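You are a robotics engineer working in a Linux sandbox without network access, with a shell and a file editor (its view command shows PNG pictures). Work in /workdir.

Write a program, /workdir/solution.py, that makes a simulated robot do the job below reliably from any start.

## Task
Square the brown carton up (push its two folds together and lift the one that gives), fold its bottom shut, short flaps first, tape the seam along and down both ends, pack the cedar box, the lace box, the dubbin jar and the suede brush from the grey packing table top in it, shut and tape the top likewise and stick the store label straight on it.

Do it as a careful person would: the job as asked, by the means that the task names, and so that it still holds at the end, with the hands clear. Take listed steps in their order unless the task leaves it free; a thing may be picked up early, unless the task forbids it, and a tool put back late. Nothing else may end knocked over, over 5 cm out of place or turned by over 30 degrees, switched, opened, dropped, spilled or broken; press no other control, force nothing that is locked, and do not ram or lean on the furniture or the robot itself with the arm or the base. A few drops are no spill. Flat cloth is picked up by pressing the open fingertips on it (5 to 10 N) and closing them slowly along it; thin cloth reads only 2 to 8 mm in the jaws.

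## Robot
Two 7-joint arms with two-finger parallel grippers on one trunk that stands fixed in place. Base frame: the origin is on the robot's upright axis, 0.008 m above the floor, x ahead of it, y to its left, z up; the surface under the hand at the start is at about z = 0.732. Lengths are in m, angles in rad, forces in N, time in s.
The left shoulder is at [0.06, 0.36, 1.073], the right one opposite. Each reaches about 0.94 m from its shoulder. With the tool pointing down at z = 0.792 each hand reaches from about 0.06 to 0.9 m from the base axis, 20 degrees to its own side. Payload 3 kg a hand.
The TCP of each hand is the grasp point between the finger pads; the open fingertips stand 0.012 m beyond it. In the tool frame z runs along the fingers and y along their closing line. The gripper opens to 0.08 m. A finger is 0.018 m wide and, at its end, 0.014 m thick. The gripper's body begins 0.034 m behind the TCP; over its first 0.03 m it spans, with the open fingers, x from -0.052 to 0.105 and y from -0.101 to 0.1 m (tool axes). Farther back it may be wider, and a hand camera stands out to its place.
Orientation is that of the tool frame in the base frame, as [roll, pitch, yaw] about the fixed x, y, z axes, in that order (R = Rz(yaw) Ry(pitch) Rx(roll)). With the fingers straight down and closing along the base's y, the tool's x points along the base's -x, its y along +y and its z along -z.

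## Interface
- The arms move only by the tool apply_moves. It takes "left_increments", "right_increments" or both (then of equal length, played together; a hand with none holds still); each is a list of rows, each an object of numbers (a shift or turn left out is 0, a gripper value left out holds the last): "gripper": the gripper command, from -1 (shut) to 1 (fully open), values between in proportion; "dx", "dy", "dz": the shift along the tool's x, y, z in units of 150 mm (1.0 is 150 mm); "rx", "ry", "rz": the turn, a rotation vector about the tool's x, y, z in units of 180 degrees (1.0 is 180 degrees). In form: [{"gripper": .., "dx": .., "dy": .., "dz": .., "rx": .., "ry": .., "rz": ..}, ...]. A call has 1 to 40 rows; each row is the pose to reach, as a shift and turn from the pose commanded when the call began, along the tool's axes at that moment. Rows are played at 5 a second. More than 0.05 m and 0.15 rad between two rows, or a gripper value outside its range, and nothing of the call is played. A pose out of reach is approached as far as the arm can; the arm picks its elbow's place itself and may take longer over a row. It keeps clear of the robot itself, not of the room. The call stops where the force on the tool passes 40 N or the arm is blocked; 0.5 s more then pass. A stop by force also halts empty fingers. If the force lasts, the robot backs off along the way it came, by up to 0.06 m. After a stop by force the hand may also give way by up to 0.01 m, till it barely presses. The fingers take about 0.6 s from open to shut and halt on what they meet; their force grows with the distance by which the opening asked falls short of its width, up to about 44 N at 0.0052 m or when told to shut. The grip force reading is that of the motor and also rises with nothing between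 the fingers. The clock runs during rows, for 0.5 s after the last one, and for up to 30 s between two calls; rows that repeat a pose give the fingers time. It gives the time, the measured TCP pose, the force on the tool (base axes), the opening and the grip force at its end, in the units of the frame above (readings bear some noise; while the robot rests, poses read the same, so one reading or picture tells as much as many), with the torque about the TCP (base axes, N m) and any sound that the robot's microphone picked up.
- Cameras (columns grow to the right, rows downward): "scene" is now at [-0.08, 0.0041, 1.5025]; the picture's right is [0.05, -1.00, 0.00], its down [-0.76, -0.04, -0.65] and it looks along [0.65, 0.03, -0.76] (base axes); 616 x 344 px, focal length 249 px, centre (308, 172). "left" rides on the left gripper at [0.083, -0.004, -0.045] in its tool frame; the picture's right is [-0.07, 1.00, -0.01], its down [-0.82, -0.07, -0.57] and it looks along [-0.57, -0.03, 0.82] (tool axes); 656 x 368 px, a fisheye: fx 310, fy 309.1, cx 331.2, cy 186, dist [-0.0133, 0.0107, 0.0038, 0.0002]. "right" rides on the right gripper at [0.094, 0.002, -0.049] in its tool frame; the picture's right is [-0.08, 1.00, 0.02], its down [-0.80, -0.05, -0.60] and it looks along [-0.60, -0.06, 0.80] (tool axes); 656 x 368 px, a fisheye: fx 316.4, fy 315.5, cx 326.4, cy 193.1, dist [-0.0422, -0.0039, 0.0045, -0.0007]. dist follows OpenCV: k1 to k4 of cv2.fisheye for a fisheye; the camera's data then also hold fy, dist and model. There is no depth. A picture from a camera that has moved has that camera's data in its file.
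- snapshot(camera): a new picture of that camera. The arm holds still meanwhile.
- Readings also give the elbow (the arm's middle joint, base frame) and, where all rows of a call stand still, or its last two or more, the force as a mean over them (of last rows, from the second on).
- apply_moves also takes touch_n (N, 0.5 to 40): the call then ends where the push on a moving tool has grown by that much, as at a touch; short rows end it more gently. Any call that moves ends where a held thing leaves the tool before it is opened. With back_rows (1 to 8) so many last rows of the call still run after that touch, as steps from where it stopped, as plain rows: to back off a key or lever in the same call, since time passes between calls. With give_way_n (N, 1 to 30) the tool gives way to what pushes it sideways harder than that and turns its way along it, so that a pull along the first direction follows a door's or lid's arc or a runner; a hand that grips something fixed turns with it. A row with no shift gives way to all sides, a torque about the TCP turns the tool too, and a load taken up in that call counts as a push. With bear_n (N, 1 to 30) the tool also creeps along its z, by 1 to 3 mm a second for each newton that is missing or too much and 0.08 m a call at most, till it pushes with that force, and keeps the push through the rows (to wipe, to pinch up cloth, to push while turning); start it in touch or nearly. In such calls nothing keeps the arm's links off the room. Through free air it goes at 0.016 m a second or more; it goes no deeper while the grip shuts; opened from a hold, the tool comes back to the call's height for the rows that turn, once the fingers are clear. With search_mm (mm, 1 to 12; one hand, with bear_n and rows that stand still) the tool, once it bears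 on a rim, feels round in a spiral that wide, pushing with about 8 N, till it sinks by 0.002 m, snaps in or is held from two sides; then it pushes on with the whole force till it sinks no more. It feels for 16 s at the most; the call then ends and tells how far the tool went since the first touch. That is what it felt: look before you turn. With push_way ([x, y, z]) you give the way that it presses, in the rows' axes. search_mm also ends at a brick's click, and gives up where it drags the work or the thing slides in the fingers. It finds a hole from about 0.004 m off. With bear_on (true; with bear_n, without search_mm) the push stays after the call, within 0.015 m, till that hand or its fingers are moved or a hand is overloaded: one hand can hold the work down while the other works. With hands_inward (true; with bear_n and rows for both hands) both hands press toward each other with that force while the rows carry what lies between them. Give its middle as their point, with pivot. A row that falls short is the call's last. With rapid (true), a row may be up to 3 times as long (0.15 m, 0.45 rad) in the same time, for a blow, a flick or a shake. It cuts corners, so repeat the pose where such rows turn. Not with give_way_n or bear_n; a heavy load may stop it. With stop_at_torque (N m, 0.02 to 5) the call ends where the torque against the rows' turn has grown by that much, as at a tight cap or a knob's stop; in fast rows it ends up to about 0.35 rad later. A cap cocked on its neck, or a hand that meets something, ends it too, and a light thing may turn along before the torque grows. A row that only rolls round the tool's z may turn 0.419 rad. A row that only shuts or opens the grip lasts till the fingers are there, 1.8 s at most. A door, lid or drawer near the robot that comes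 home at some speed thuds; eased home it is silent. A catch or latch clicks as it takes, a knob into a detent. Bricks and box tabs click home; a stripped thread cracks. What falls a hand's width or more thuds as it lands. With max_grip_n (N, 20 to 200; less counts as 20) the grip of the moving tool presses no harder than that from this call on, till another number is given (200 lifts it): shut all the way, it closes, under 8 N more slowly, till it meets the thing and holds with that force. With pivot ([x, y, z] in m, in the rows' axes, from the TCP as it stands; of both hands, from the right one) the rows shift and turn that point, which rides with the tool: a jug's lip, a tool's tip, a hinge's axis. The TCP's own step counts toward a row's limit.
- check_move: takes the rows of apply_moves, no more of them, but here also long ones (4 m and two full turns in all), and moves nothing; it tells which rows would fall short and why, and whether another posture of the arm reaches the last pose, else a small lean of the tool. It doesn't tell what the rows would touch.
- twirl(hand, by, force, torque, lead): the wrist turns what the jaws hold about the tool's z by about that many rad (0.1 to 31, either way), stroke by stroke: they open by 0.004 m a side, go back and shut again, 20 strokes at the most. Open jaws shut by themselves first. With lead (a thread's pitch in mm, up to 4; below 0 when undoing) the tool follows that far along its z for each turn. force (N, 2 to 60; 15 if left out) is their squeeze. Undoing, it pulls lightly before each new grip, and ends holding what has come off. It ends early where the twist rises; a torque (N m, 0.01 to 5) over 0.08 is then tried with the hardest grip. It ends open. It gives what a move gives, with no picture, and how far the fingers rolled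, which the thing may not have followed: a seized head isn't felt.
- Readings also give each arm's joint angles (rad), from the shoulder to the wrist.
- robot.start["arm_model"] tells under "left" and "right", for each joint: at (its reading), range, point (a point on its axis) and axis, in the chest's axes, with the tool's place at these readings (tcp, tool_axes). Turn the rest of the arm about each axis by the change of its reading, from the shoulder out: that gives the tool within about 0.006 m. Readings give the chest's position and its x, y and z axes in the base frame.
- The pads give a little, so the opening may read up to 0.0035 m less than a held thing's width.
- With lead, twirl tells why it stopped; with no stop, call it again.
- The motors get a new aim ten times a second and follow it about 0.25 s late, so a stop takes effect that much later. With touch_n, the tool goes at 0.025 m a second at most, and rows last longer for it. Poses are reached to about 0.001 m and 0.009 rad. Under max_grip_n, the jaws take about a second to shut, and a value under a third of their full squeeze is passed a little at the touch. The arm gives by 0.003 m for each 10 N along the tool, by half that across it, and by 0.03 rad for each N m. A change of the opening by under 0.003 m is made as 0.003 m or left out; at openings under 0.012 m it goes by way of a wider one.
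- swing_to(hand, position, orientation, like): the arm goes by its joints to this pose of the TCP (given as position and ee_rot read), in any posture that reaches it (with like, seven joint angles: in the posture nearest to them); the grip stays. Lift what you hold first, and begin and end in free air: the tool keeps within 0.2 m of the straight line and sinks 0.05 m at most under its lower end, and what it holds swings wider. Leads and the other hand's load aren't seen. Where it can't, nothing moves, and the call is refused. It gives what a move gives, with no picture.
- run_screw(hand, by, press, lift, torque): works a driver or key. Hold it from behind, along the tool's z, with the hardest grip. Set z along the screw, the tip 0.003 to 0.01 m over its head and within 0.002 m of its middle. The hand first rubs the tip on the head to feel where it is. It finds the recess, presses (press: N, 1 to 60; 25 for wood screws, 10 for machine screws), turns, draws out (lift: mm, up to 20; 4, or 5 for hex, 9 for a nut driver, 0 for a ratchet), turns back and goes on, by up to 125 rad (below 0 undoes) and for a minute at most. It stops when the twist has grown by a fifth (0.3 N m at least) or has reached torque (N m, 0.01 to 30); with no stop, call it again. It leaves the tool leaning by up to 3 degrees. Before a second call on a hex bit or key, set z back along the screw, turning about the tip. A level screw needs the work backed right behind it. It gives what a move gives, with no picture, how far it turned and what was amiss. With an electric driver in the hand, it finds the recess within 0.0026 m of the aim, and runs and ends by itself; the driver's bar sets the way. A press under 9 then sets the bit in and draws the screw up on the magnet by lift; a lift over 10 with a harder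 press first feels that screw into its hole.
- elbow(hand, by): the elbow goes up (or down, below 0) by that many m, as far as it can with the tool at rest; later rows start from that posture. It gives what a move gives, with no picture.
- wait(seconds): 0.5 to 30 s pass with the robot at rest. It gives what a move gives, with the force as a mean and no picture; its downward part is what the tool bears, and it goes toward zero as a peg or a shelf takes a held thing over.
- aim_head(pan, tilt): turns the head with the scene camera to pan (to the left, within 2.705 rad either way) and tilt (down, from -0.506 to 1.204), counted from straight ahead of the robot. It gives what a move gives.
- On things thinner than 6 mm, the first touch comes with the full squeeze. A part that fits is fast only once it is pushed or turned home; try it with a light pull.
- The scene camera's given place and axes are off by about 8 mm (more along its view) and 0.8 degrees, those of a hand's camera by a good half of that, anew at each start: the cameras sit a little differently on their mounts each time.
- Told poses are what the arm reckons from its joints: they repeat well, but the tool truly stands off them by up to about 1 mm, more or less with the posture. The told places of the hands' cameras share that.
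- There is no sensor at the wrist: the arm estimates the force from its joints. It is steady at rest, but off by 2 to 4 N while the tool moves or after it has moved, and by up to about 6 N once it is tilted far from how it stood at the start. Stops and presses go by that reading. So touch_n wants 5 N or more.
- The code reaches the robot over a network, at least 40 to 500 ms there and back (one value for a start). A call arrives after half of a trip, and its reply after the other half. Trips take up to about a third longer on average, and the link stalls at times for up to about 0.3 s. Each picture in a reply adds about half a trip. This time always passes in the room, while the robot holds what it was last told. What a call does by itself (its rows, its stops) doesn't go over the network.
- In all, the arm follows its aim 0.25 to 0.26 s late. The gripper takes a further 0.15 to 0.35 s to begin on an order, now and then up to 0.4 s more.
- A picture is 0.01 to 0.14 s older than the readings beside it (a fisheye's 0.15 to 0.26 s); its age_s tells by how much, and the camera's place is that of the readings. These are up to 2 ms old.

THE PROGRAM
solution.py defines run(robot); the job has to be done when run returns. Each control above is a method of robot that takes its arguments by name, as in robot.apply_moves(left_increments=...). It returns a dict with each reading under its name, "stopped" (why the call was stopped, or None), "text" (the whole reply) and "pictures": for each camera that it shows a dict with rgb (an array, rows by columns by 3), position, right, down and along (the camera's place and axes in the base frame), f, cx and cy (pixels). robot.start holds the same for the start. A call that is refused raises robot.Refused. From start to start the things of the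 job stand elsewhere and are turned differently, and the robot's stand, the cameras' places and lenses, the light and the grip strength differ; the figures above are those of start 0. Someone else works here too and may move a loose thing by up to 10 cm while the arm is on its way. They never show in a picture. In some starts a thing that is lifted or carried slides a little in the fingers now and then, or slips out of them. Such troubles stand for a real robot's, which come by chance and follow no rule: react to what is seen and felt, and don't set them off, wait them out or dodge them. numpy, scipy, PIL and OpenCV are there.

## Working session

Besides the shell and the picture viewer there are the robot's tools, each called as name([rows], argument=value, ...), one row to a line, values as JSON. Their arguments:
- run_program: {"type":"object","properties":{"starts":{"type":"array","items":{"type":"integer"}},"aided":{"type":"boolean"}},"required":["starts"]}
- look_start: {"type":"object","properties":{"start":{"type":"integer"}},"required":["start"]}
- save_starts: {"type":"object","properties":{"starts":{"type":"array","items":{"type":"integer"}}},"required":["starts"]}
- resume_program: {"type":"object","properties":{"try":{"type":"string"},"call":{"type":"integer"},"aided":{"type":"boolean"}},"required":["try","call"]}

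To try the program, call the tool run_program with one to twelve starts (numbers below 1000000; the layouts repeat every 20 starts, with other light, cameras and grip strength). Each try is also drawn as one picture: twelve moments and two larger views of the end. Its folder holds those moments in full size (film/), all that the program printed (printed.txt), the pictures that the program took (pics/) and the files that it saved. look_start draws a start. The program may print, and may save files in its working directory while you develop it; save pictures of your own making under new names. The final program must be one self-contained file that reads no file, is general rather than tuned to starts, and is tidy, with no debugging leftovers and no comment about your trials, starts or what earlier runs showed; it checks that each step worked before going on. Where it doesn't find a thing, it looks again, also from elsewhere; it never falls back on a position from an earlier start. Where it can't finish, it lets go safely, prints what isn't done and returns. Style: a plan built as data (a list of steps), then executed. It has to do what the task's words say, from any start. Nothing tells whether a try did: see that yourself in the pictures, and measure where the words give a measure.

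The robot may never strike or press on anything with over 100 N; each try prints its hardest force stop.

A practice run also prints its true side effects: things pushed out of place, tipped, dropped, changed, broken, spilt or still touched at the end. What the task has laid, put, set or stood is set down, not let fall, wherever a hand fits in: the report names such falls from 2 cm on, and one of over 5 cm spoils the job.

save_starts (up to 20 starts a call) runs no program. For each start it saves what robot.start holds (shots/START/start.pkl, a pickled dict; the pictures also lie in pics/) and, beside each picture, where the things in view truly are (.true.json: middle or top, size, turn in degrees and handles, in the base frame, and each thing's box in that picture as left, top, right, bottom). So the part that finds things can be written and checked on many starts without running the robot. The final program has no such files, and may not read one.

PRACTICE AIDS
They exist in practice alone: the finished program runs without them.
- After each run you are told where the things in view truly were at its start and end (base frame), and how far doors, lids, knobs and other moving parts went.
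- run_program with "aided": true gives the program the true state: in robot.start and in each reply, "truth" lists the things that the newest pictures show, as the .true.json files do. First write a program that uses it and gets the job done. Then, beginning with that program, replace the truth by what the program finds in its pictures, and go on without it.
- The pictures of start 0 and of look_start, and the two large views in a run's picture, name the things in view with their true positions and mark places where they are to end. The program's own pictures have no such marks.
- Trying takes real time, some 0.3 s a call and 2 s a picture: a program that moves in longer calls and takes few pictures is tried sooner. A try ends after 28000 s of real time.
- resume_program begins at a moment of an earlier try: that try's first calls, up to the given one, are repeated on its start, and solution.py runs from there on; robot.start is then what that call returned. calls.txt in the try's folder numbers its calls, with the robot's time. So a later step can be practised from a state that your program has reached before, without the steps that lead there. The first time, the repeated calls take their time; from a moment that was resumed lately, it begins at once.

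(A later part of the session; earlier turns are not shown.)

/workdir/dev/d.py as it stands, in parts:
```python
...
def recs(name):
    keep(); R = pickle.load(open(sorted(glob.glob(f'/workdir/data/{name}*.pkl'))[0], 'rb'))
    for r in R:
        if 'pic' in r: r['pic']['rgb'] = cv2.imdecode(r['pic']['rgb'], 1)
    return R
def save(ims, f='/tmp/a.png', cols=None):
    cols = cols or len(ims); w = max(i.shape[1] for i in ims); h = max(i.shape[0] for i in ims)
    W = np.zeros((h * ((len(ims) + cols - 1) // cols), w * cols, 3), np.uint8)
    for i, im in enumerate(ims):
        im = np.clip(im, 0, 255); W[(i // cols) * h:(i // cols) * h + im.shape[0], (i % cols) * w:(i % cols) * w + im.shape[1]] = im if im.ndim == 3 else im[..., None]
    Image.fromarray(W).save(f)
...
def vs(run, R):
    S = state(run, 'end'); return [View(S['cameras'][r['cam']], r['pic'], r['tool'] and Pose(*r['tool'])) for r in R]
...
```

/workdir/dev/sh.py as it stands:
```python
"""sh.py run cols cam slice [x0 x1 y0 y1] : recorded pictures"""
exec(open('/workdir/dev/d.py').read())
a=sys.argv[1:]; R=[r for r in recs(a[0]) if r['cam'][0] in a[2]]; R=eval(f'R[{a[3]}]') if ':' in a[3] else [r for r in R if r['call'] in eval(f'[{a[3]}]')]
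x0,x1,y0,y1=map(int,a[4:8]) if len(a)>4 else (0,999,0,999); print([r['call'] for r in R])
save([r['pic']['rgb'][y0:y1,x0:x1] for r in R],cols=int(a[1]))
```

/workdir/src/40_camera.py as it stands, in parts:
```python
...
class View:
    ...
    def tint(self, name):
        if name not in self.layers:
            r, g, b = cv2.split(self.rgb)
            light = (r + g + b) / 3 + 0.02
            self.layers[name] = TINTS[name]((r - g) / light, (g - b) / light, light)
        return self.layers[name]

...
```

```bash
cd /workdir && cat src/40_camera* src/45_shapes*
```

```text
# ---------------------------------------------------------------- seeing

# How much a pixel is of a tint, from u = (r - g) / mean, w = (g - b) / mean and its light against the table's.
TINTS = {
    'grey': lambda u, w, light: ramp(np.hypot(u, w), 0.11, 0.04) * ramp(light, 0.35, 0.5),
    'paper': lambda u, w, light: ramp(np.hypot(u, w), 0.26, 0.16) * ramp(light, 0.35, 0.5),
    'tan': lambda u, w, light: ramp(w, 0.09, 0.22) * ramp(u, -0.06, 0.02) * ramp(u - w, 0.4, 0.2),
    'wood': lambda u, w, light: ramp(w, 0.06, 0.14) * ramp(u, -0.06, 0) * ramp(u - w, 0.3, 0.1) * ramp(light, 0.5, 0.8),
    'orange': lambda u, w, light: ramp(u + w, 0.75, 0.95) * ramp(w, 0.2, 0.35),
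    'red': lambda u, w, light: ramp(u - w, 0.06, 0.3) * ramp(u, 0.05, 0.15),
    'scarlet': lambda u, w, light: ramp(u - w, 0.4, 0.7) * ramp(u, 0.4, 0.6),
    'blue': lambda u, w, light: ramp(-u - w, 0.08, 0.3) * ramp(w, 0.05, 0),
    'green': lambda u, w, light: ramp(w - u, 0.1, 0.35) * ramp(u, 0.02, -0.04) * ramp(w, 0, 0.08),
    'dark': lambda u, w, light: ramp(light, 0.85, 0.5) * ramp(np.hypot(u, w), 0.6, 0.35),
}
# Mixes of r, g and b in which a tint stands out against the table, shadows or not.
CONTRASTS = {'tan': (0.4, 0.6, -1), 'red': (1, -1.5, 0.5), 'scarlet': (0.5, -1, 0.5), 'blue': (-0.7, -0.3, 1),
             'green': (-1, 1.5, -0.5), 'white': (0.15, 0.15, 0.15), 'paper': (-0.1, 0, 0.4)}


def table_hue(hues):
    """Of many hues, the one that is both common and pale."""
    alike = np.linalg.norm(hues[:, None] - hues, axis=2) < 0.035
    return np.median(hues[alike[np.argmax(alike.sum(1) * (0.7 - np.ptp(hues, axis=1)))]], axis=0)


class Camera:
    """What is learnt about a camera: its mounting error as a shift and a turn (rad), and the hue it gives to grey."""

    def __init__(self, doubt):
        self.doubt, self.error, self.hue = np.repeat(doubt, 3), np.zeros(6), None


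class View:
    """One picture, with the pose of the hand that carried the camera."""

    def __init__(self, camera, picture, tool=None):
        self.camera, self.tool, self.layers = camera, tool, {}
        self.told_position = np.array(picture['position'], float)
        self.told_axes = np.array([picture['right'], picture['down'], picture['along']], float)
        self.focal = np.array([picture['f'], picture.get('fy', picture['f'])], float)
        self.centre = np.array([picture['cx'], picture['cy']], float)
        self.fisheye = np.r_[1, picture['dist']][::-1] if picture.get('model') == 'fisheye' else None
        self.rgb = cv2.GaussianBlur(np.asarray(picture['rgb'], np.float32), (0, 0), 0.6) + 1
        hues, light = self.rgb / self.rgb.mean(2, keepdims=True), self.rgb.mean(2)
        if camera.hue is None:
            pixels = self.pixels(patch(0.3, 1.0, TABLE_HEIGHT, e=0.6, count=(15, 40)))
            column, row = pixels[self.shows(pixels)].astype(int).T
            camera.hue = table_hue(np.vstack([np.ones(3), hues[row, column]]))
        grey = (np.abs(hues - camera.hue).max(2) < 0.04) & (light > 50)
        self.rgb /= camera.hue * np.median(np.append(light[grey], 150))

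    @property
    def position(self):
        return self.told_position + self.camera.error[:3] @ self.told_axes

    @property
    def axes(self):
        return cv2.Rodrigues(self.camera.error[3:])[0] @ self.told_axes

    def pixels(self, points):
        q = (np.asarray(points, float) - self.position) @ self.axes.T
        if self.fisheye is None:
            return q[..., :2] / np.maximum(q[..., 2:], 0.01) * self.focal + self.centre
        off_axis = np.arctan2(np.hypot(q[..., 0], q[..., 1]), q[..., 2])[..., None]
        radius = off_axis * np.polyval(self.fisheye, np.minimum(off_axis, 1.2) ** 2)
        return unit(q[..., :2]) * radius * self.focal + self.centre

    def shows(self, pixels, margin=1):
        inside = ((pixels > margin) & (pixels < np.array(self.rgb.shape[1::-1]) - 1 - margin)).all(-1)
        if self.fisheye is None:
            return inside
        return inside & (np.linalg.norm(pixels - self.centre, axis=-1) < 0.46 * self.rgb.shape[1] - margin)

    def tint(self, name):
        if name not in self.layers:
            r, g, b = cv2.split(self.rgb)
            light = (r + g + b) / 3 + 0.02
            self.layers[name] = TINTS[name]((r - g) / light, (g - b) / light, light)
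        return self.layers[name]

    def contrast(self, name):
        return np.maximum(self.rgb @ np.float32(CONTRASTS[name]), -0.02)


def sample(image, pixels):
    return ndimage.map_coordinates(image, [pixels[..., 1], pixels[..., 0]], order=1, mode='nearest')


def tint_at(views, tint, points):
    """How much of that tint the views see at these points; nearer views count for more."""
    total, weights = 0, 1e-9
    for view in views:
        pixels = view.pixels(points)
        sight = view.position - points
        weight = view.shows(pixels) * np.abs(sight[..., 2]) / np.linalg.norm(sight, axis=-1) ** 3
        total, weights = total + weight * sample(view.tint(tint), pixels), weights + weight
    return total / weights


def search(views, marks, around, reach, turns, cell, allowed=None):
    """The place within reach (e, s) of another that best shows the marks (tint, weight, points), and its score."""
    pad = int(max(np.linalg.norm(points[:, :2], axis=1).max() for _, _, points in marks) / cell) + 1
    e, s = (np.arange(-int(r / cell) - pad, int(r / cell) + pad + 1) * cell for r in reach)
    maps = {key: tint_at(views, key[0], around.world(lattice(e, s, key[1]))).astype(np.float32)
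            for key in {(tint, points[0, 2]) for tint, _, points in marks}}
    rows, columns = len(e) - 2 * pad, len(s) - 2 * pad
    barred = 0 if allowed is None else np.where(allowed(around.world(lattice(e[pad:-pad], s[pad:-pad]))), 0, 10)
    best = (None, -np.inf)
    for turn in turns:
        score = np.zeros((rows, columns), np.float32)
        for tint, weight, points in marks:
            for i, j, _ in np.rint(points @ rot(Z, turn).T / cell).astype(int) + pad:
                score += weight / len(points) * maps[tint, points[0, 2]][i:i + rows, j:j + columns]
        score = cv2.GaussianBlur(score, (0, 0), 0.6) - barred
        i, j = np.unravel_index(score.argmax(), score.shape)
        if score[i, j] > best[1]:
            best = (around.shifted(e[i + pad], s[j + pad], turn=turn), float(score[i, j]))
    return best


def outline(view, solids, points, tangents):
    """Which edge points lie on the solids' outline in that view, and the outward normals in the picture."""
    eye = view.position
    pixel = unit(np.cross(tangents, points - eye)) * np.linalg.norm(points - eye, axis=1)[:, None] / view.focal[0]
    covered = np.isfinite(first_hit(solids, eye, points + np.reshape([-2.5, -0.2, 0.2, 2.5], (4, 1, 1)) * pixel))
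    outward = (covered[0] & ~covered[2] & ~covered[3]) * 1.0 - (covered[3] & ~covered[1] & ~covered[0])
    pixels = view.pixels(points)
    chosen = np.flatnonzero((outward != 0) & view.shows(pixels, 4))
    if view.tool is not None:
        chosen = chosen[first_hit([view.tool.world(finger) for finger in fingers(view.tool.width, 0.003)], eye, points[chosen]) > 1]
    return chosen, unit(view.pixels(points + outward[:, None] * pixel) - pixels)[chosen]


def nearest_edges(image, pixels, normals, span):
    """How many pixels outward of each point the image falls off most sharply, and whether it does at all."""
    offsets = np.arange(-round(span) - 1.5, round(span) + 1.6, 0.5)
    lines = pixels[:, None] + offsets[:, None] * normals[:, None]
    profile = sum(sample(image, lines + shift * (normals[:, None, ::-1] * [1, -1])) for shift in (-1.2, 0, 1.2)) / 3
    fall, offsets = profile[:, :-4] - profile[:, 4:], offsets[2:-2]
    peaks = (fall[:, 1:-1] >= fall[:, :-2]) & (fall[:, 1:-1] > fall[:, 2:])
    best = (peaks * fall[:, 1:-1] * np.exp(-0.5 * (offsets[1:-1] / span) ** 2)).argmax(1) + 1
    before, peak, after = (fall[np.arange(len(best)), best + k] for k in (-1, 0, 1))
    shift = np.clip((after - before) / np.maximum(2 * peak - before - after, 1e-6), -1, 1) / 4
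    return offsets[best] + shift, peak > max(0.025, 0.25 * np.percentile(peak, 75))


Fit = namedtuple('Fit', 'values agreement')


def fit_outline(views, shape, guess, doubt, tint, spans=(0.02, 0.012, 0.006, 0.003, 0.002), loose=()):
    """Tune the values of shape(values), a list of solids, till their outline lies on the edges in the views.

    doubt tells how far each guess may be off. The errors of the loose cameras are tuned too.
    """
    doubts = np.concatenate([doubt, *(camera.doubt for camera in loose)])
    prior = np.r_[guess, np.zeros(6 * len(loose))]
    state = np.concatenate([guess, *(camera.error for camera in loose)])

    def corners_at(state):
        for camera, error in zip(loose, state[len(guess):].reshape(-1, 6)):
            camera.error = error
        return corners_of(shape(state[:len(guess)]))

    a, b, share = edge_samples(shape(guess), np.ptp(corners_at(state), axis=0).max() / 30)
    agreement = 0.0
    for span in spans:
        corners, solids, matches = corners_at(state), shape(state[:len(guess)]), []
        points = corners[a] + share * (corners[b] - corners[a])
        for view in views:
            chosen, normals = outline(view, solids, points, corners[b] - corners[a])
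            if len(chosen) > 3:
                scale = view.focal[0] / np.linalg.norm(points.mean(0) - view.position)
                pixels = view.pixels(points[chosen])
                offsets, found = nearest_edges(view.contrast(tint), pixels, normals, max(2.0, span * scale))
                matches.append((view, chosen, normals, pixels + offsets[:, None] * normals, found, max(0.6, span * scale / 4)))
        if not matches:
            break

        def misses(state):
            corners = corners_at(state)
            points = corners[a] + share * (corners[b] - corners[a])
            return np.concatenate([((view.pixels(points[chosen]) - targets) * normals).sum(1)
                                   for view, chosen, normals, targets, _, _ in matches])

        miss, found = misses(state), np.concatenate([m[4] for m in matches])
        leeway = np.concatenate([np.full(len(m[1]), m[5]) for m in matches])
        slopes = np.column_stack([(misses(state + 0.01 * nudge) - miss) / 0.01 for nudge in np.diag(doubts)])
        change = np.zeros(len(state))
        for widening in (4, 3, 2, 1.5, 1, 1):
            weights = found / (1 + ((miss + slopes @ change) / (widening * leeway)) ** 2) ** 2
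            change = -np.linalg.solve(slopes.T @ (weights[:, None] * slopes) + np.eye(len(state)),
                                      slopes.T @ (weights * miss) + (state - prior) / doubts)
        state = state + change * doubts
        agreement = float(np.mean(found & (np.abs(misses(state)) < 1.5)))
    return Fit(state[:len(guess)], agreement)


# ---------------------------------------------------------------- what things look like

def fingers(width, margin=0.0):
    """The two fingers in the tool frame."""
    inner, half = width / 2 - margin, 0.0095 + margin
    section = [(inner, TIP + margin), (inner + 0.014 + 2 * margin, TIP + margin), (inner + 0.024 + 2 * margin, -0.036), (inner, -0.036)]
    return [prism([(-half, side * y, z) for y, z in section], (2 * half, 0, 0)) for side in (1, -1)]


@functools.lru_cache(None)
def hand_points(width):
    """Points that outline a hand in the tool frame: fingers, palm, plug, camera and wrist."""
    return wireframe(fingers(width) + [block(0.042, 0.204, -0.06, foot=-0.035), block(0.06, 0.204, -0.105, foot=-0.06),
                                       block(0.024, 0.03, -0.09, -0.04, foot=-0.045),
                                       block(0.04, 0.034, -0.09, 0.099, foot=-0.052), drum(0.05, -0.27, foot=-0.105)])


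def carton_panels(angle, lower, upper):
    """Walls and flaps about the carton's middle, with the long walls along x and the creases between them along z.

    angle is that between the walls. lower and upper tell how far the flaps are folded in, in the order -y, +x, +y, -x.
    """
    slant = SHORT / 2 * np.array([cos(angle), sin(angle), 0])
    corners = [-LONG / 2 * X - slant, LONG / 2 * X - slant, LONG / 2 * X + slant, -LONG / 2 * X + slant]
    panels = []
    for k, (start, end) in enumerate(zip(corners, corners[1:] + corners[:1])):
        along = unit(end - start)
        out = np.array([along[1], -along[0], 0])
        crease, slot = WALL / 2 - BOARD * (k % 2), (0.001, 0.004)[k % 2] * along
        panels.append(prism([start - crease * Z, end - crease * Z, end + crease * Z, start + crease * Z], BOARD * out))
        for up, fold in ((-Z, lower[k]), (Z, upper[k])):
            a, b = start + slot + crease * up, end - slot + crease * up
            reach = (FLAP - 0.001) * (cos(fold) * up - sin(fold) * out)
            panels.append(prism([a, b, b + reach, a + reach], BOARD * (cos(fold) * out + sin(fold) * up)))
    return panels


class Carton(namedtuple('Carton', 'place stance angle flaps', defaults=[90, OPEN])):
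    """The carton: 'lying' on a long wall, 'on flaps' with its bottom up, 'on end' or 'upright', and its upper flaps."""

    @property
    def rim(self):
        return self.place.shifted(z=RIM_UPRIGHT if self.stance == 'upright' else RIM_ON_FLAPS)

    @property
    def face(self):
        return self.rim.shifted(z=BOARD)

    @property
    def solids(self):
        panels = np.array(carton_panels(self.angle, SHUT if self.stance == 'upright' else OPEN, self.flaps))
        if self.stance == 'lying':
            return self.place.put(panels[..., [0, 2, 1]] + (BOARD + SHORT / 2 * sin(self.angle)) * Z)
        if self.stance == 'on end':
            return self.place.put(panels[..., [2, 1, 0]] + [(FLAP - BOARD) / 2, 0, LONG / 2 + BOARD])
        return self.rim.put(panels - WALL / 2 * Z)


def box_kind(tint, length, width, height):
    return Kind([(tint, 1, border(length - 0.005, width - 0.005, height)),
                 (tint, -0.5, patch(length - 0.03, width - 0.03, height)),
                 (tint, -1, border(length + 0.05, width + 0.05, height))],
                0.005, 180, 0.33, [block(length, width, height)], tint)


def store_box_kind(tint):
    return Kind([(tint, 1, patch(0.21, 0.28, 0.138)), (tint, -1, patch(0.15, 0.37, 0.138, count=(5, 2))),
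                 (tint, 1, patch(0, 0.28, 0.012, e=-0.115, count=(1, 8))),
                 (tint, -1, patch(0, 0.28, 0, e=-0.135, count=(1, 8)))],
                0.012, 50, 0.12, [block(0.24, 0.31, 0.14)])


def leaflet_marks(up, weight, *lefts):
    return 'tan', weight, lattice(up * cos(63), lefts, up * sin(63))[0]


# How a thing is found and what room it takes: its marks, the grain and the turns of the search for them, the least
# score that counts, its solids, and the tint and the solids (if others) whose outline tells its place exactly.
Kind = namedtuple('Kind', 'marks cell sweep least solids tint outline', defaults=[None, None])
KINDS = {
    'table': Kind(
        [('grey', 1, patch(0, TABLE_WIDTH - 0.04, 0, e=0.02, count=(1, 30))),
         ('grey', -1, patch(0, TABLE_WIDTH - 0.04, 0, e=-0.035, count=(1, 30))),
         ('grey', 0.5, patch(0.3, TABLE_WIDTH - 0.04, 0, e=0.17, count=(8, 2))),
         ('grey', -0.5, patch(0.3, TABLE_WIDTH + 0.04, 0, e=0.17, count=(8, 2)))],
        0.016, 70, 0.3, []),
    'blue store box': store_box_kind('blue'),
    'green store box': store_box_kind('green'),
    'leaflet': Kind(
        [leaflet_marks(0.05, 1, 0.125, 0.1, 0.075, -0.065, -0.1, -0.135), leaflet_marks(0.05, -1, 0.18, 0.02, -0.02, -0.18),
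         leaflet_marks(0.0, -0.5, 0.1, 0, -0.1), leaflet_marks(0.095, -0.5, 0.15, 0.05, -0.12, -0.15),
         leaflet_marks(0.135, 1, 0.15, 0.05, -0.05), leaflet_marks(0.225, 0.5, 0.15, 0.05, -0.05, -0.15)],
        0.012, 70, 0.35, [prism([(0, -0.21, 0), (0.195, -0.21, 0), (0.136, -0.21, 0.268)], 0.42 * Y)], 'white'),
    'flat carton': Kind(
        [('tan', 1, patch(0.33, 0.21, FLAT_THICKNESS, count=(7, 5))),
         ('tan', -1, border(0.41, 0.29, FLAT_THICKNESS, count=(10, 8)))],
        0.015, 180, 0.5, Carton(ORIGIN, 'lying', FLAT_ANGLE).solids, 'tan'),
    'tape gun': Kind(
        [('scarlet', 1, ring(0.025, 0.056, 0.036, 0.009)), ('orange', 1, ring(0.046, 0.056, 0.036, 0.009)),
         ('scarlet', 1, patch(0.11, 0.008, 0.044, -0.09, -0.017, (8, 2)))],
        0.008, 360, 1.9,
        [drum(0.055, GUN_WIDTH, 0.036, 0.009), block(0.135, 0.022, 0.044, -0.087, GUN_HANDLE_Y),
         block(0.085, 0.038, 0.055, 0.108, -0.041)],
        'scarlet', [drum(0.037, 0.056, 0.036, 0.009, 0.055), block(0.13, 0.022, 0.044, -0.088, -0.017, 0.014)]),
    'fallen gun': Kind(      # whichever side is up; its origin lies at the roll, in line with the handle
        [('scarlet', 1, patch(0.075, 0.008, 0.035, -0.145, count=(8, 2))), ('scarlet', -1, patch(0.08, 0.08, 0.035, -0.15, count=(8, 2))),
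         ('scarlet', -0.5, patch(0.015, 0.008, 0.035, -0.207, count=(3, 2))), ('orange', 1, patch(0.06, 0.14, 0.055, count=(3, 11)))],
        0.008, 360, 0.8, [drum(0.065, GUN_WIDTH), block(0.3, 0.025, 0.044, -0.039)],
        'scarlet', [block(0.1, 0.025, 0.04, -0.139, foot=0.012)]),
    'gun on edge': Kind(
        [('orange', 1, patch(0.08, 0.03, 0.09, count=(7, 3))), ('orange', -1, patch(0.07, 0.11, 0.07, count=(5, 2))),
         ('scarlet', 1, patch(0.035, 0.012, 0.06, -0.115, count=(4, 2)))],
        0.008, 360, 1.3, [prism(ring(0.055, -0.025, s=0.056)[:, [0, 2, 1]], 0.05 * Y)], 'tan'),
    'label': Kind(
        [('dark', 1, patch(0.02, 0.09, FEEDER_HEIGHT, e=-0.068)), ('dark', 1, patch(0.07, 0.088, FEEDER_HEIGHT, -0.04, 0, (5, 2))),
         ('grey', 1, patch(0.05, 0.045, FEEDER_HEIGHT, e=0.012)), ('green', 0.5, patch(0.004, 0.045, FEEDER_HEIGHT, -0.033, 0, (2, 6)))],
        0.007, 360, 1.2, [block(0.115, 0.12, FEEDER_HEIGHT, e=-0.04)],
        'white', [block(LABEL_LENGTH, LABEL_WIDTH, FEEDER_HEIGHT, foot=FEEDER_HEIGHT - 0.0005)]),
    'cedar box': box_kind('red', *GOODS['cedar box'].size),
    'lace box': box_kind('blue', *GOODS['lace box'].size),
    'dubbin jar': Kind(
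        [('green', 1, ring(0.021, 0.044)), ('green', -1, ring(0.055, 0.044))],
        0.005, 1, 0.4, [drum(0.026, 0.044)], 'green'),
    'suede brush': Kind(
        [('wood', 1, patch(0.09, 0.022, 0.032, count=(8, 3))), ('wood', -1, border(0.145, 0.08, 0.032))],
        0.005, 180, 0.45, [block(*GOODS['suede brush'].size)], 'tan', [block(0.108, 0.035, 0.03, foot=0.014)]),
}


def relocated(views, carton):
    """The carton at the place near its last one where the views show most of it."""
    corners = corners_of(carton._replace(place=ORIGIN).solids)
    points = np.unique((corners + 0.015 * unit(corners.mean(0) - corners)).round(2), axis=0)
    marks = [('tan', 1, point[None]) for point in points]
    return carton._replace(place=search(views, marks, carton.place, (0.15, 0.15), range(-50, 51, 5), 0.01)[0])


def fit_carton(views, guess):
    """The carton that is like the guess and lies best on the edges in the views."""
    def carton_of(values):
        return Carton(Place([*values[:2], guess.place.origin[2]], values[2]), guess.stance, values[3], values[4:])

    flap_doubts = [1 if flap > 85 or guess.stance == 'lying' else 10 for flap in guess.flaps]
    fit = fit_outline(views, lambda values: carton_of(values).solids, [*guess.place.values[[0, 1, 3]], guess.angle, *guess.flaps],
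                      [0.02, 0.02, 8, 2 if guess.angle > 84 else 8, *flap_doubts], 'tan')
    return fit._replace(values=carton_of(fit.values))


def fit_thing(kind, views, guess):
    """The place near a guess at which a thing of that kind lies best on the edges in the views."""
    fit = fit_outline(views, lambda v: Place(v[:3], v[3]).put(kind.outline or kind.solids), guess.values,
                      [0.02, 0.02, 0.0002, 8], kind.tint, spans=(2 * kind.cell, kind.cell, 0.003, 0.002))
    return fit._replace(values=Place(fit.values[:3], fit.values[3]))


def find(name, views, around, reach, allowed=lambda points: True):
    """Where the views show that thing within reach (e, s) of a place, or None."""
    kind, false_leads = KINDS[name], []
    step = np.degrees(2 * kind.cell / max(np.linalg.norm(points[:, :2], axis=1).max() for _, _, points in kind.marks))

    def open_to_search(points):
        return allowed(points) & np.all([np.linalg.norm(points - lead, axis=-1) > 0.04 for lead in false_leads], axis=0)

    for _ in range(4):
        lead, _ = search(views, kind.marks, around, reach, np.arange(-kind.sweep / 2, kind.sweep / 2, step), kind.cell, open_to_search)
        place, score = max((search(views, kind.marks, start, [3 * kind.cell] * 2, np.linspace(-step, step, 9), kind.cell / 2, limit)
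                            for start, limit in ((lead, None), (around, open_to_search))), key=lambda found: found[1])
        place.info = (score, 0)  # DEV
        if score < kind.least:
            break
        if not kind.tint:
            return place
        fit = max((fit_thing(kind, views, guess) for guess in (place, around)
                   if guess.near(place, 0.05, 20)), key=lambda fit: fit.agreement)
        if fit.agreement > 0.33:
            fit.values.info = (score, fit.agreement)  # DEV
            return fit.values
        false_leads.append(place.origin)
    return None
```

```bash
cd /workdir && cat src/00_head* src/55_bench* && sed -n 1,175p src/60_steps.py
```

```text
"""Make up the brown carton, pack it, tape it and label it.

The job is the list PLAN at the end of this file; run() carries it out step by step.
Lengths are in metres and angles in degrees, unless a name says otherwise.
"""
import contextlib
import functools
import itertools
import re
from collections import namedtuple

import cv2
import numpy as np
from scipy import ndimage
from scipy.spatial import ConvexHull, cKDTree
from scipy.spatial.transform import Rotation

X, Y, Z = np.eye(3)
HANDS = ('left', 'right')
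SIDE = {'left': 1, 'right': -1}

# The carton: its creases, its flaps and its board.
LONG, SHORT, WALL, FLAP, BOARD = 0.22, 0.15, 0.101, 0.076, 0.0035
FLAT_LENGTH, TUBE_LENGTH, FLAT_THICKNESS, FLAT_ANGLE = LONG + SHORT, WALL + 2 * FLAP, 0.012, 2
RIM_ON_FLAPS, RIM_UPRIGHT = 0.176, 0.1025      # height of the upper long flaps' creases

# About how far the upper flaps (right long, far short, left long, near short) are folded in at each stage.
OPEN, SHORTS_IN, HALF_SHUT, SHUT = (0, 0, 0, 0), (0, 58, 0, 58), (48, 90, 44, 90), (90, 90, 90, 90)
SPREAD, SPREAD_SHORTS_IN = (-50, 0, -50, 0), (-50, 58, -50, 58)

# The goods: their size; how far from the middle, how deep and at what lean they are gripped;
# and the roll, tilt and place (e, s, up) of the hand that sets them down in the carton.
Good = namedtuple('Good', 'size grip stow')
GOODS = {'suede brush': Good((0.11, 0.036, 0.032), (0.02, 0.004, 17), (-33, 25, 0.0, 0.017, 0.053)),
         'cedar box': Good((0.1, 0.05, 0.036), (0.015, 0.004, 12), (0, 20, 0.004, 0.013, 0.05)),
         'lace box': Good((0.095, 0.04, 0.026), (0.008, 0.004, 15), (-33, 15, -0.004, 0.008, 0.072)),
         'dubbin jar': Good((0.052, 0.052, 0.044), (0.0, 0.008, 8), (0, 8, 0.003, 0.002, 0.083))}

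# The tape gun, in its own frame: x toward the nose, z along the roll's axle.
GUN_WIDTH, ROLLER_RADIUS = 0.058, 0.0125
GUN_HANDLE_Y, GUN_ROLLER = -0.017, np.array([0.141, -0.05, GUN_WIDTH / 2])
GUN_SEAT = (-0.029, 0.033)           # x and z of the grip on the handle, with a finger against the roll
HIGH_GUN_SEAT = (-0.029, 0.042)      # keeps the palm above the label feeder

LABEL_LENGTH, LABEL_WIDTH, FEEDER_HEIGHT = 0.09, 0.06, 0.075
LABEL_OFF_SEAM = -0.036      # the label goes on the right long flap
FIXTURES = ('blue store box', 'green store box', 'leaflet', 'tape gun', 'label')
TABLE_WIDTH, TABLE_HEIGHT = 1.2, 0.74      # the height is a first guess, till it is measured


class Trouble(Exception):
    """A step did not go as it should."""


class Blocked(Trouble):
    """A move was stopped or fell short."""


class Slipped(Trouble):
    """What the hand held is no longer in it."""


def expect(condition, complaint):
    if not condition:
        raise Trouble(complaint)


# ---------------------------------------------------------------- the robot at the table

def lookout(hand, forward=0.0, inward=0.0):
    return Pose(np.array([0.38 + forward, (0.47 - inward) * SIDE[hand], 1.15]), upright(180), JAW_LIMIT)


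def watching(hand, place):
    """A hand above and beside a place, with its camera turned on it."""
    outward = SIDE[hand] * Y
    return within_reach(hand, Pose(place(z=0.33) + 0.23 * outward, leaning(-outward, 10, outward), JAW_LIMIT))


class Bench:
    """The robot, and what it knows about the things on the table."""

    def __init__(self, robot):
        self.arms = Arms(robot)
        self.cameras = {'left': Camera((0.003, 0.005)), 'right': Camera((0.003, 0.005)), 'scene': Camera((0.006, 0.01))}
        self.things = {}       # the place of each thing
        self.bites = itertools.cycle((-0.0008, -0.002, 0.0006))      # heights to try at the fold that gives
        self.carton = self.work = self.squaring = self.label_pinch = self.label_spot = None
        self.gun_place = None      # where the tape gun is to go back to

    def look(self, *names):
        views = []
        for name in names or self.cameras:
            picture = self.arms.call('snapshot', camera=name)['pictures'][name]
            tool = self.arms.pose(name).jaws(self.arms.width(name)) if name in HANDS else None
            views.append(View(self.cameras[name], picture, tool))
        return views

    def watch(self, place, hands=HANDS):
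        self.arms.go({hand: [watching(hand, place)] for hand in hands}, hold=1)
        views = self.look(*hands, 'scene')
        for hand in hands:
            self.arms.straighten(hand)
        return views

    def overviews(self, hands=HANDS):
        """Views of the whole table, from one standpoint after another."""
        for forward, inward in ((0, 0), (0.2, 0.1), (0.12, 0.27)):
            self.arms.go({hand: [lookout(hand, forward, inward)] for hand in hands}, hold=1)
            yield self.look(*hands, 'scene')

    def rise(self, *hands, height=0.29):
        """Take hands straight up, clear of all that is on the table."""
        height += self.things['table'].origin[2] if 'table' in self.things else TABLE_HEIGHT
        low = {hand: height - self.arms.aim[hand].p[2] for hand in hands if self.arms.aim[hand].p[2] < height}
        if low:
            self.arms.go({hand: [within_reach(hand, self.arms.aim[hand].moved(share * up * Z)) for share in (0.5, 1)]
                          for hand, up in low.items()})
            self.arms.settle(*low)

    def descend(self, hand, pose, hold=1):
        """Take a hand across at its present height, and then straight down to a pose."""
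        above = within_reach(hand, pose.moved(max(0, self.arms.aim[hand].p[2] - pose.p[2]) * Z))
        self.arms.move(hand, above, pose, hold=hold)

    def park(self, hand):
        """Take an empty hand to its own side, and the arm into an easy posture."""
        if not self.arms.holds[hand]:
            try:
                self.arms.move(hand, lookout(hand))
            finally:
                self.arms.repose(hand, (0, 0, 0, 2.3, 0, 0.9, 0))

    def solids_round(self, name):
        return solids_of(self.things, [other for other in self.things if other != name]) + self.carton.solids

    def find(self, name, views, near=None, kind=None):
        """Look for a thing near a place or on the whole table, and note where it is."""
        table = self.things['table']
        others = solids_of(self.things, [other for other in self.things if other != name and other not in GOODS])
        others += self.carton.solids + self.carton.place.put([block(LONG, SHORT, RIM_UPRIGHT)])

        def allowed(points):
            in_reach = np.linalg.norm(points - SHOULDER['left' if name in GOODS else 'right'], axis=-1) < 1.0
            return in_reach & (on_table(table, points) > 0) & (clearance(points[..., None, :] + 0.004 * Z, others) > 0.005)

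        around, reach = (near, (0.13, 0.13)) if near else (table.shifted(0.28), (0.28, TABLE_WIDTH / 2))
        place = find(kind or name, views, around, reach, allowed)
        if place:
            self.things[name] = place
        return place

    def seek(self, name, hands):
        """Look for a thing all over the table, and make sure of it from close by. Tells whether it is there."""
        self.rise(*hands)
        known = dict(self.things)
        round_carton = (self.watch(self.carton.place.shifted(e, 0.06), hands) for e in (0.18, -0.15) if name in GOODS)
        for views in itertools.chain(self.overviews(hands), round_carton):
            place = self.find(name, views)
            for view in self.watch(place, hands)[:-1] if place else ():
                seen = self.find(name, [view], near=place)
                if seen and first_hit(self.carton.solids, view.position, seen(z=0.03)) > 1:
                    return True
            self.things.update(known)
        return False

    def find_again(self, hand, name, near):
        expect(self.find(name, self.look(hand), near) or self.seek(name, [hand]), f'the {name} is nowhere to be seen')

    def hover(self, hand, name, hold, heights):
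        """Bring a hand down toward the pose hold(place) at a thing, and find the thing anew from each of the heights."""
        self.rise(hand)
        for _ in range(5):
            for height in heights:
                expected = self.things[name]
                self.descend(hand, within_reach(hand, hold(expected).moved(height * Z).jaws(JAW_LIMIT)))
                place = self.find(name, self.look(hand), near=expected)
                if not (place and place.near(expected, 0.02, 15)):
                    break
            else:
                return place
            self.rise(hand)
            self.find_again(hand, name, expected)
        raise Trouble(f'the {name} does not stay where it is seen')

    def see_carton(self, *guesses, hands=HANDS):
        """Measure the carton. Each guess tells how it may have changed since it was last seen."""
        guesses = [self.carton._replace(**changes) for changes in guesses or [{}]]
        for views in itertools.chain([self.watch(guesses[0].place, hands)], self.overviews(hands)):
            fits = [fit_carton(views, guess) for guess in guesses]
            if max(fit.agreement for fit in fits) < 0.7:
                fits += [fit_carton(views, relocated(views, guess)) for guess in guesses]
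            best = max(fits, key=lambda fit: fit.agreement)
            self.fits = fits  # DEV
            if best.agreement > 0.55:
                self.carton = best.values
                return self.carton
        raise Trouble('the carton does not look as it should')


# ---------------------------------------------------------------- the steps

def calibrate(bench, views, flat, height_doubt, spans):
    """Fit the flat carton's place and the cameras' errors to each other."""
    fit = fit_outline(views, lambda v: Place(v[:3], v[3]).put(KINDS['flat carton'].solids), flat.values,
                      [0.03, 0.03, height_doubt, 5], 'tan', spans=spans, loose=list(bench.cameras.values()))
    expect(fit.agreement > 0.6, 'the views of the flat carton do not agree')
    return Place(fit.values[:3], fit.values[3])


def slot_depth(views, flat):
    """How clearly the slots between the upper flaps show where they would be, away from the fold that gives."""
    across = flat.world(lattice(np.arange(-0.047, -0.022, 0.002), [-0.11, -0.095, -0.08, 0.08, 0.095, 0.11], FLAT_THICKNESS))
    return sum(np.ptp(sample(view.contrast('white'), view.pixels(across)).mean(1)) for view in views)


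def survey(bench):
    arms = bench.arms
    for wide in bench.overviews():
        flat = find('flat carton', wide, Place((0.6, 0, TABLE_HEIGHT), -90), (0.32, 0.5))
        if flat:
            break
    expect(flat, 'the flat carton is nowhere to be seen')
    facing, close = Place(flat.origin, heading(flat.origin)), []
    arms.both([Pose(facing(-0.04, 0.17 * side, 0.3), leaning(-side * facing.s, 5, side * facing.s)) for side in (1, -1)], hold=1)
    close += bench.look(*HANDS)
    arms.both([Pose(facing(-0.1, 0.135 * side, 0.27), pointing(-Z, -facing.e)) for side in (1, -1)], hold=1)
    close += bench.look(*HANDS)
    flat = calibrate(bench, wide + close, flat, 0.015, (0.03, 0.02, 0.012, 0.006, 0.003))
    flat = max(flat, flat.shifted(turn=180), key=lambda place: slot_depth(close, place))

    feeling = fingertip(flat(z=FLAT_THICKNESS), pointing(-Z, -facing.e), 0)
    arms.both((feeling.moved(0.12 * Z), watching('right', flat)))
    arms.move('left', feeling.moved(0.012 * Z), step=0.02)
    expect(arms.move('left', feeling.moved(-0.012 * Z), step=0.002, touch_n=6), 'the carton is not felt where it is seen')
    arms.bear('left', 8)
    height = arms.pose('left').p[2] - TIP - FLAT_THICKNESS - 0.002
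    bench.rise('left')
    flat = calibrate(bench, wide + close, Place([*flat.origin[:2], height], flat.yaw), 0.0001, (0.006, 0.003, 0.002))

    table = find('table', wide, Place((0.4, 0, height), 0), (0.25, 0.4))
    expect(table, "the table's edges are not seen")
    bench.things, bench.carton = {'table': table}, Carton(flat, 'lying', FLAT_ANGLE)
    for name, e, s in (('blue store box', 0.6, 0.4), ('green store box', 0.6, -0.4), ('leaflet', 0.47, 0)):
        place = find(name, wide, table.shifted(e, s), (0.2, 0.25))
        expect(place, f'the {name} is not seen')
        bench.things[name] = place
    for name in ('tape gun', 'label', *GOODS):
        expect(bench.find(name, wide + close) or bench.seek(name, HANDS), f'the {name} is nowhere to be seen')


def pick_up(bench, hand, name, hold, heights, widths, force):
    """Take a thing at the pose hold(place), looking at it from each of the heights on the way down."""
    arms = bench.arms
    for _ in range(4):
        pose = hold(bench.hover(hand, name, hold, heights))
        arms.move(hand, pose.moved(0.035 * Z))
        if not arms.move(hand, pose, step=0.005, touch_n=12):
            if widths[0] < arms.shut(hand, force) < widths[1]:
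                return pose
            arms.release(hand, pose.width)
        bench.rise(hand)
    raise Trouble(f'the fingers do not get hold of the {name}')


def take(bench, name, grip):
    """Pick one of the goods up with the left hand; grip(place) tells the turn and lean of the hand."""
    width = GOODS[name].size[1]
    widths = (width - 0.008, width + 0.004)

    def hold(place):
        pose = gripping(name, place, *grip(place))
        expect(ease('left', pose, bench.solids_round(name)) > -0.003, f'the hand has no room at the {name}')
        return pose

    bench.arms.move('right', lookout('right'))
    pose = pick_up(bench, 'left', name, hold, (0.12, 0.05), widths, 20)
    bench.arms.holds['left'] = Hold(widths[0], lambda: (bench.rise('left'), set_down(bench, 'left', pose)))


def set_down(bench, hand, pose, height=0.25):
    """Carry what a hand holds to a pose on the table, coming from that height, and let go."""
    arms = bench.arms
    arms.move(hand, within_reach(hand, pose.moved(height * Z).jaws(0)), pose.moved(0.015 * Z).jaws(0), step=0.03)
    arms.move(hand, pose.jaws(0), step=0.002, touch_n=9)
    arms.release(hand, pose.width)
    bench.rise(hand)


def carry(bench, name, spot, grip):
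    height = 0.065 if bench.carton.stance == 'lying' else 0.22
    take(bench, name, lambda place: grip)
    bench.arms.move('left', within_reach('left', bench.arms.aim['left'].moved(height * Z)), step=0.025)
    set_down(bench, 'left', gripping(name, spot, *grip), height)


def stroke(bench, hand, start, end):
    """Move the fingertips from one pose to another while they bear on what is under them."""
    bench.descend(hand, start.moved(0.012 * Z), hold=2)
    bench.arms.move(hand, start.moved(0.001 * Z), step=0.003)
    bench.arms.move(hand, *[start.moved(0.001 * Z)] * 6, end.moved(0.001 * Z), step=0.006, bear_n=7 if hand == 'left' else 10)
    bench.rise(hand)


def drag(bench, name, spot, turn):
    place = bench.hover('left', name, lambda place: dragging(name, place, turn), (0.12, 0.05))
    stroke(bench, 'left', dragging(name, place, turn), dragging(name, spot, turn))


def move_aside(bench, names, room):
    """Bring one of these goods to a better spot, if there is any. Tells whether there was."""
    things = bench.things

    def grips(name, margin):
        return functools.partial(possible_grips, name, solids=bench.solids_round(name), margin=margin)

    carries = ((carry, name, choose_parking(things, name, bench.solids_round(name), room, bench.work, margin))
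               for margin in (0.012, 0.003) for name in names)
    drags = ((drag, name, choose_drag('left', name, things[name], bench.solids_round(name), grips(name, 0.015)))
             for name in names if not grips(name, 0.003)(things[name]))
    for move, name, way in itertools.chain(carries, drags):
        if way:
            move(bench, name, *way)
            bench.find_again('left', name, way[0])
            return True
    return False


def make_room(bench):
    things = bench.things
    bench.work = choose_work_place(things)
    bench.squaring = choose_squaring_place(things, bench.carton.place, bench.work)
    room = room_needed(bench.carton.place, bench.squaring, bench.work)
    for _ in range(3 * len(GOODS)):
        if not move_aside(bench, [name for name in GOODS if not can_stay(things, name, room, bench.work)], room):
            break


def slide_carton(bench):
    """Two fingertips press on the flat carton and slide it to where there is room at both folds."""
    arms, goal, flat = bench.arms, bench.squaring, bench.see_carton().place
    for _ in range(7):
        if flat.near(goal, 0.008, 3):
            return
        path = [place for place in sliding_path(flat, goal, 13) if abs(wrap(place.yaw - flat.yaw)) < 62]
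        hold = sliding_hold(path)
        arms.both(sliding(flat, hold, 0.08), sliding(flat, hold, 0.012))
        arms.both(sliding(flat, hold, 0.001), step=0.003)
        arms.both(*[sliding(place, hold, 0.001) for place in path[:1] * 6 + path], step=0.012, turn=0.05, hold=1, bear_n=8)
        bench.rise(*HANDS)
        flat = bench.see_carton({'place': path[-1]}, {}).place
    raise Trouble('the flat carton does not slide into place')


def square_up(bench):
    """Push the folds together, lift the one that gives, and bend the creases past square so that the carton stays open."""
    arms, tube = bench.arms, lying_place(bench.work)
    carton = bench.see_carton({'angle': FLAT_ANGLE}, {'angle': 25}, {'angle': 55}, {'angle': 66, 'place': tube})
    start, bite = (FLAT_ANGLE, next(bench.bites)) if carton.angle < 4.5 else (carton.angle, -0.001)
    flat, end = carton.place.shifted(SHORT * (1 - cos(start)) / 2), tube.shifted(0.035)
    squeeze = np.interp(start, [2, 13, 45], [0.01, 0.009, 0.002])
    arms.both(prising(flat, start, -0.03, 0.14), prising(flat, start, -0.022, 0.03))
    arms.both(prising(flat, start, -0.02, 0.005), step=0.005)
    arms.both(prising(flat, start, -0.014, 0, bite), prising(flat, start, squeeze, 0, bite), step=0.002, hold=1)
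    stages = [stage for stage in ((6, 0.011), (13, 0.009), (20, 0.006), (28, 0.004)) if stage[0] > start]
    arms.both(*[prising(flat, *stage, 0, bite) for stage in [(start, squeeze), *stages]], step=0.005, hold=2)
    if (arms.force('right') - arms.force('left')) @ flat.e / 2 > 15:
        arms.both(prising(flat, start, squeeze, 0, bite), prising(flat, start, -0.02, 0.002), step=0.005)
        raise Trouble('the fold does not give')
    arms.both(prising(flat, max(start, 45), 0.003), *[overbending(flat, *stage) for stage in OVERBENDING], step=0.008, hold=1)
    arms.both(*[overbending(flat.toward(end, share), *CARRYING) for share in np.linspace(0, 1, 10)], step=0.01, turn=0.05)
    arms.both(*[overbending(end, *stage) for stage in EASING], step=0.008)
    arms.both([arms.aim[hand].moved(0.01 * Z + out * end.e) for hand, out in zip(HANDS, (-0.02, 0.065))], step=0.008)
    bench.rise(*HANDS)
    carton = bench.see_carton({'angle': 66, 'place': tube}, {})
```

```bash
cd /workdir && python3 dev/sh.py 111_start1040 2 lrs 0:7
```

```text
[2, 3, 4, 6, 7, 9, 10]
```

View /tmp/a.png

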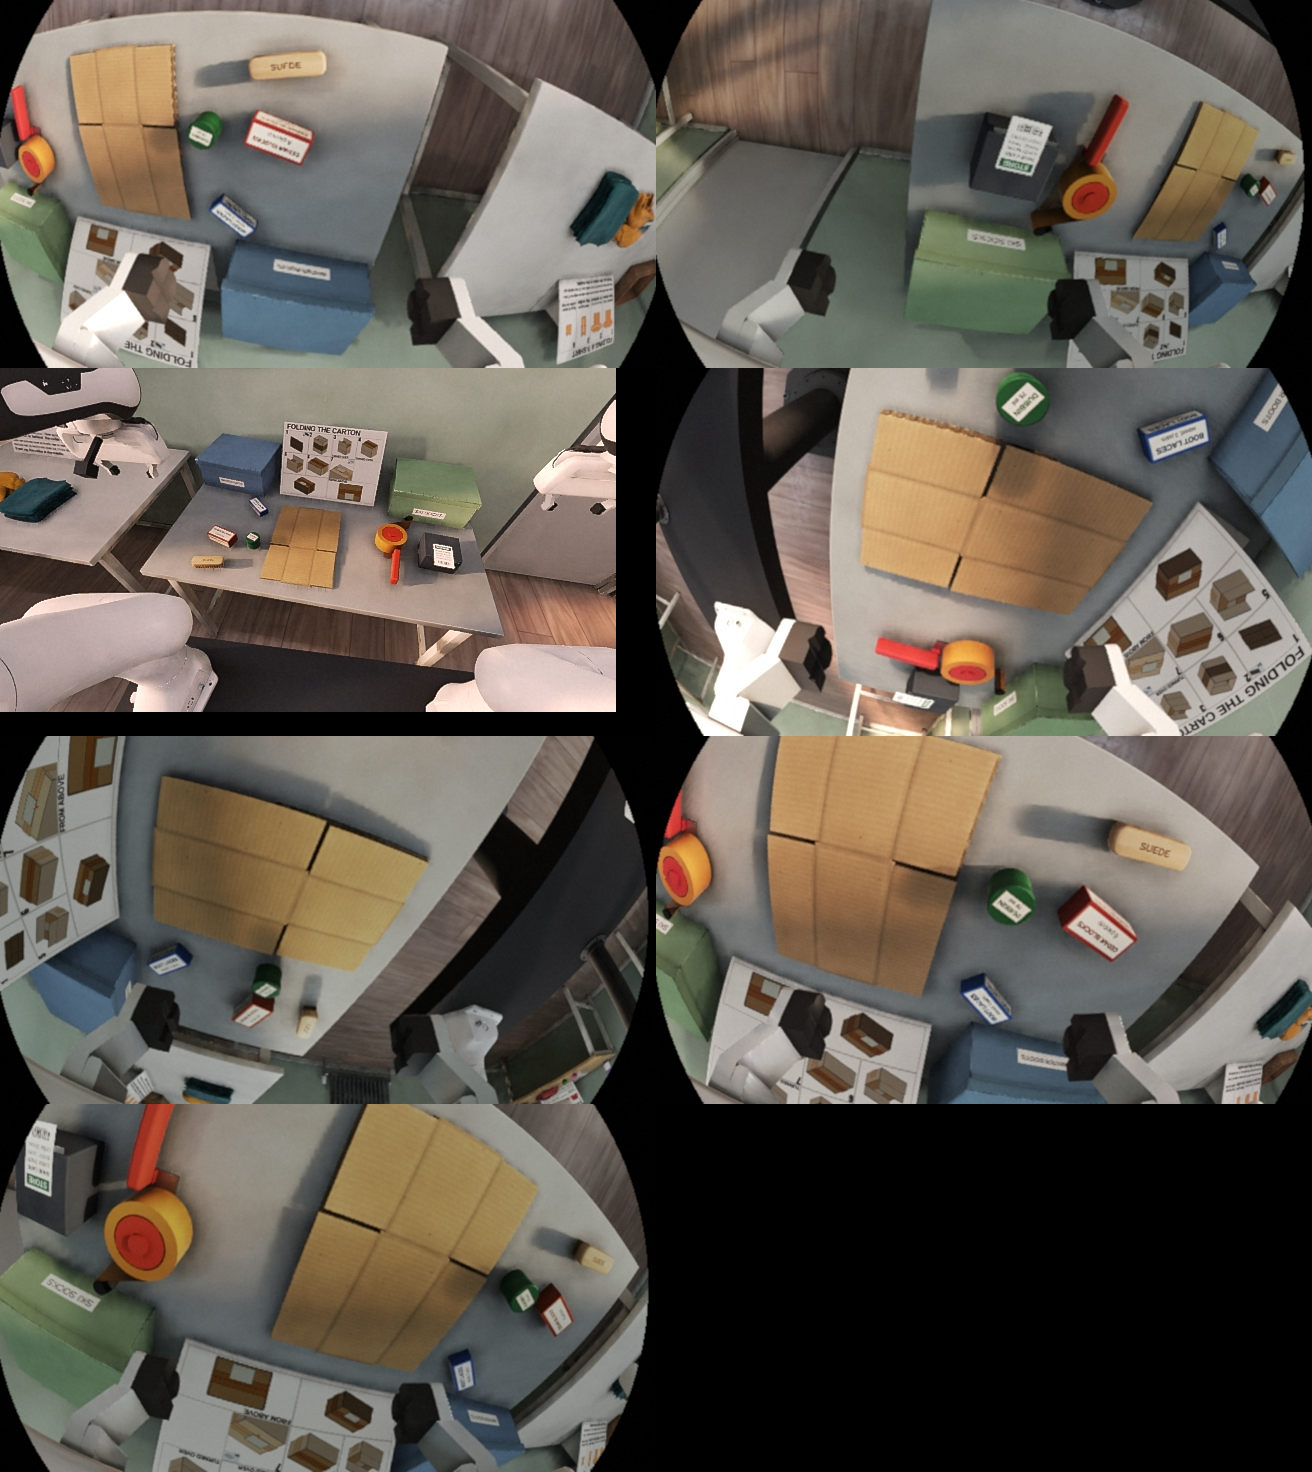

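```bash
cd /workdir && cat > /tmp/t.py <<'E'
exec(open('/workdir/dev/d.py').read())
ims=[]
for run in ('111_start1040','111_start1189'):
    R=recs(run)[:3]; V=vs(run,R)
    for v in V: print(v.camera.hue)
    for f in (lambda v:v.rgb*150, lambda v:v.tint('grey')*255, lambda v:np.dstack([v.tint('wood'),v.tint('green'),v.tint('blue')])*255):
        ims+=[cv2.resize(f(v),None,fx=.66,fy=.66,interpolation=cv2.INTER_AREA) for v in V]
save(ims,cols=3)
E
python3 /tmp/t.py
```

```text
[0.9662 1.0095 1.0244]
[0.9431 1.0189 1.0366]
[1.0408 0.98   0.9789]
[0.9995 1.0114 0.9896]
[1.0702 0.996  0.9338]
[1.028  1.0107 0.9607]
```

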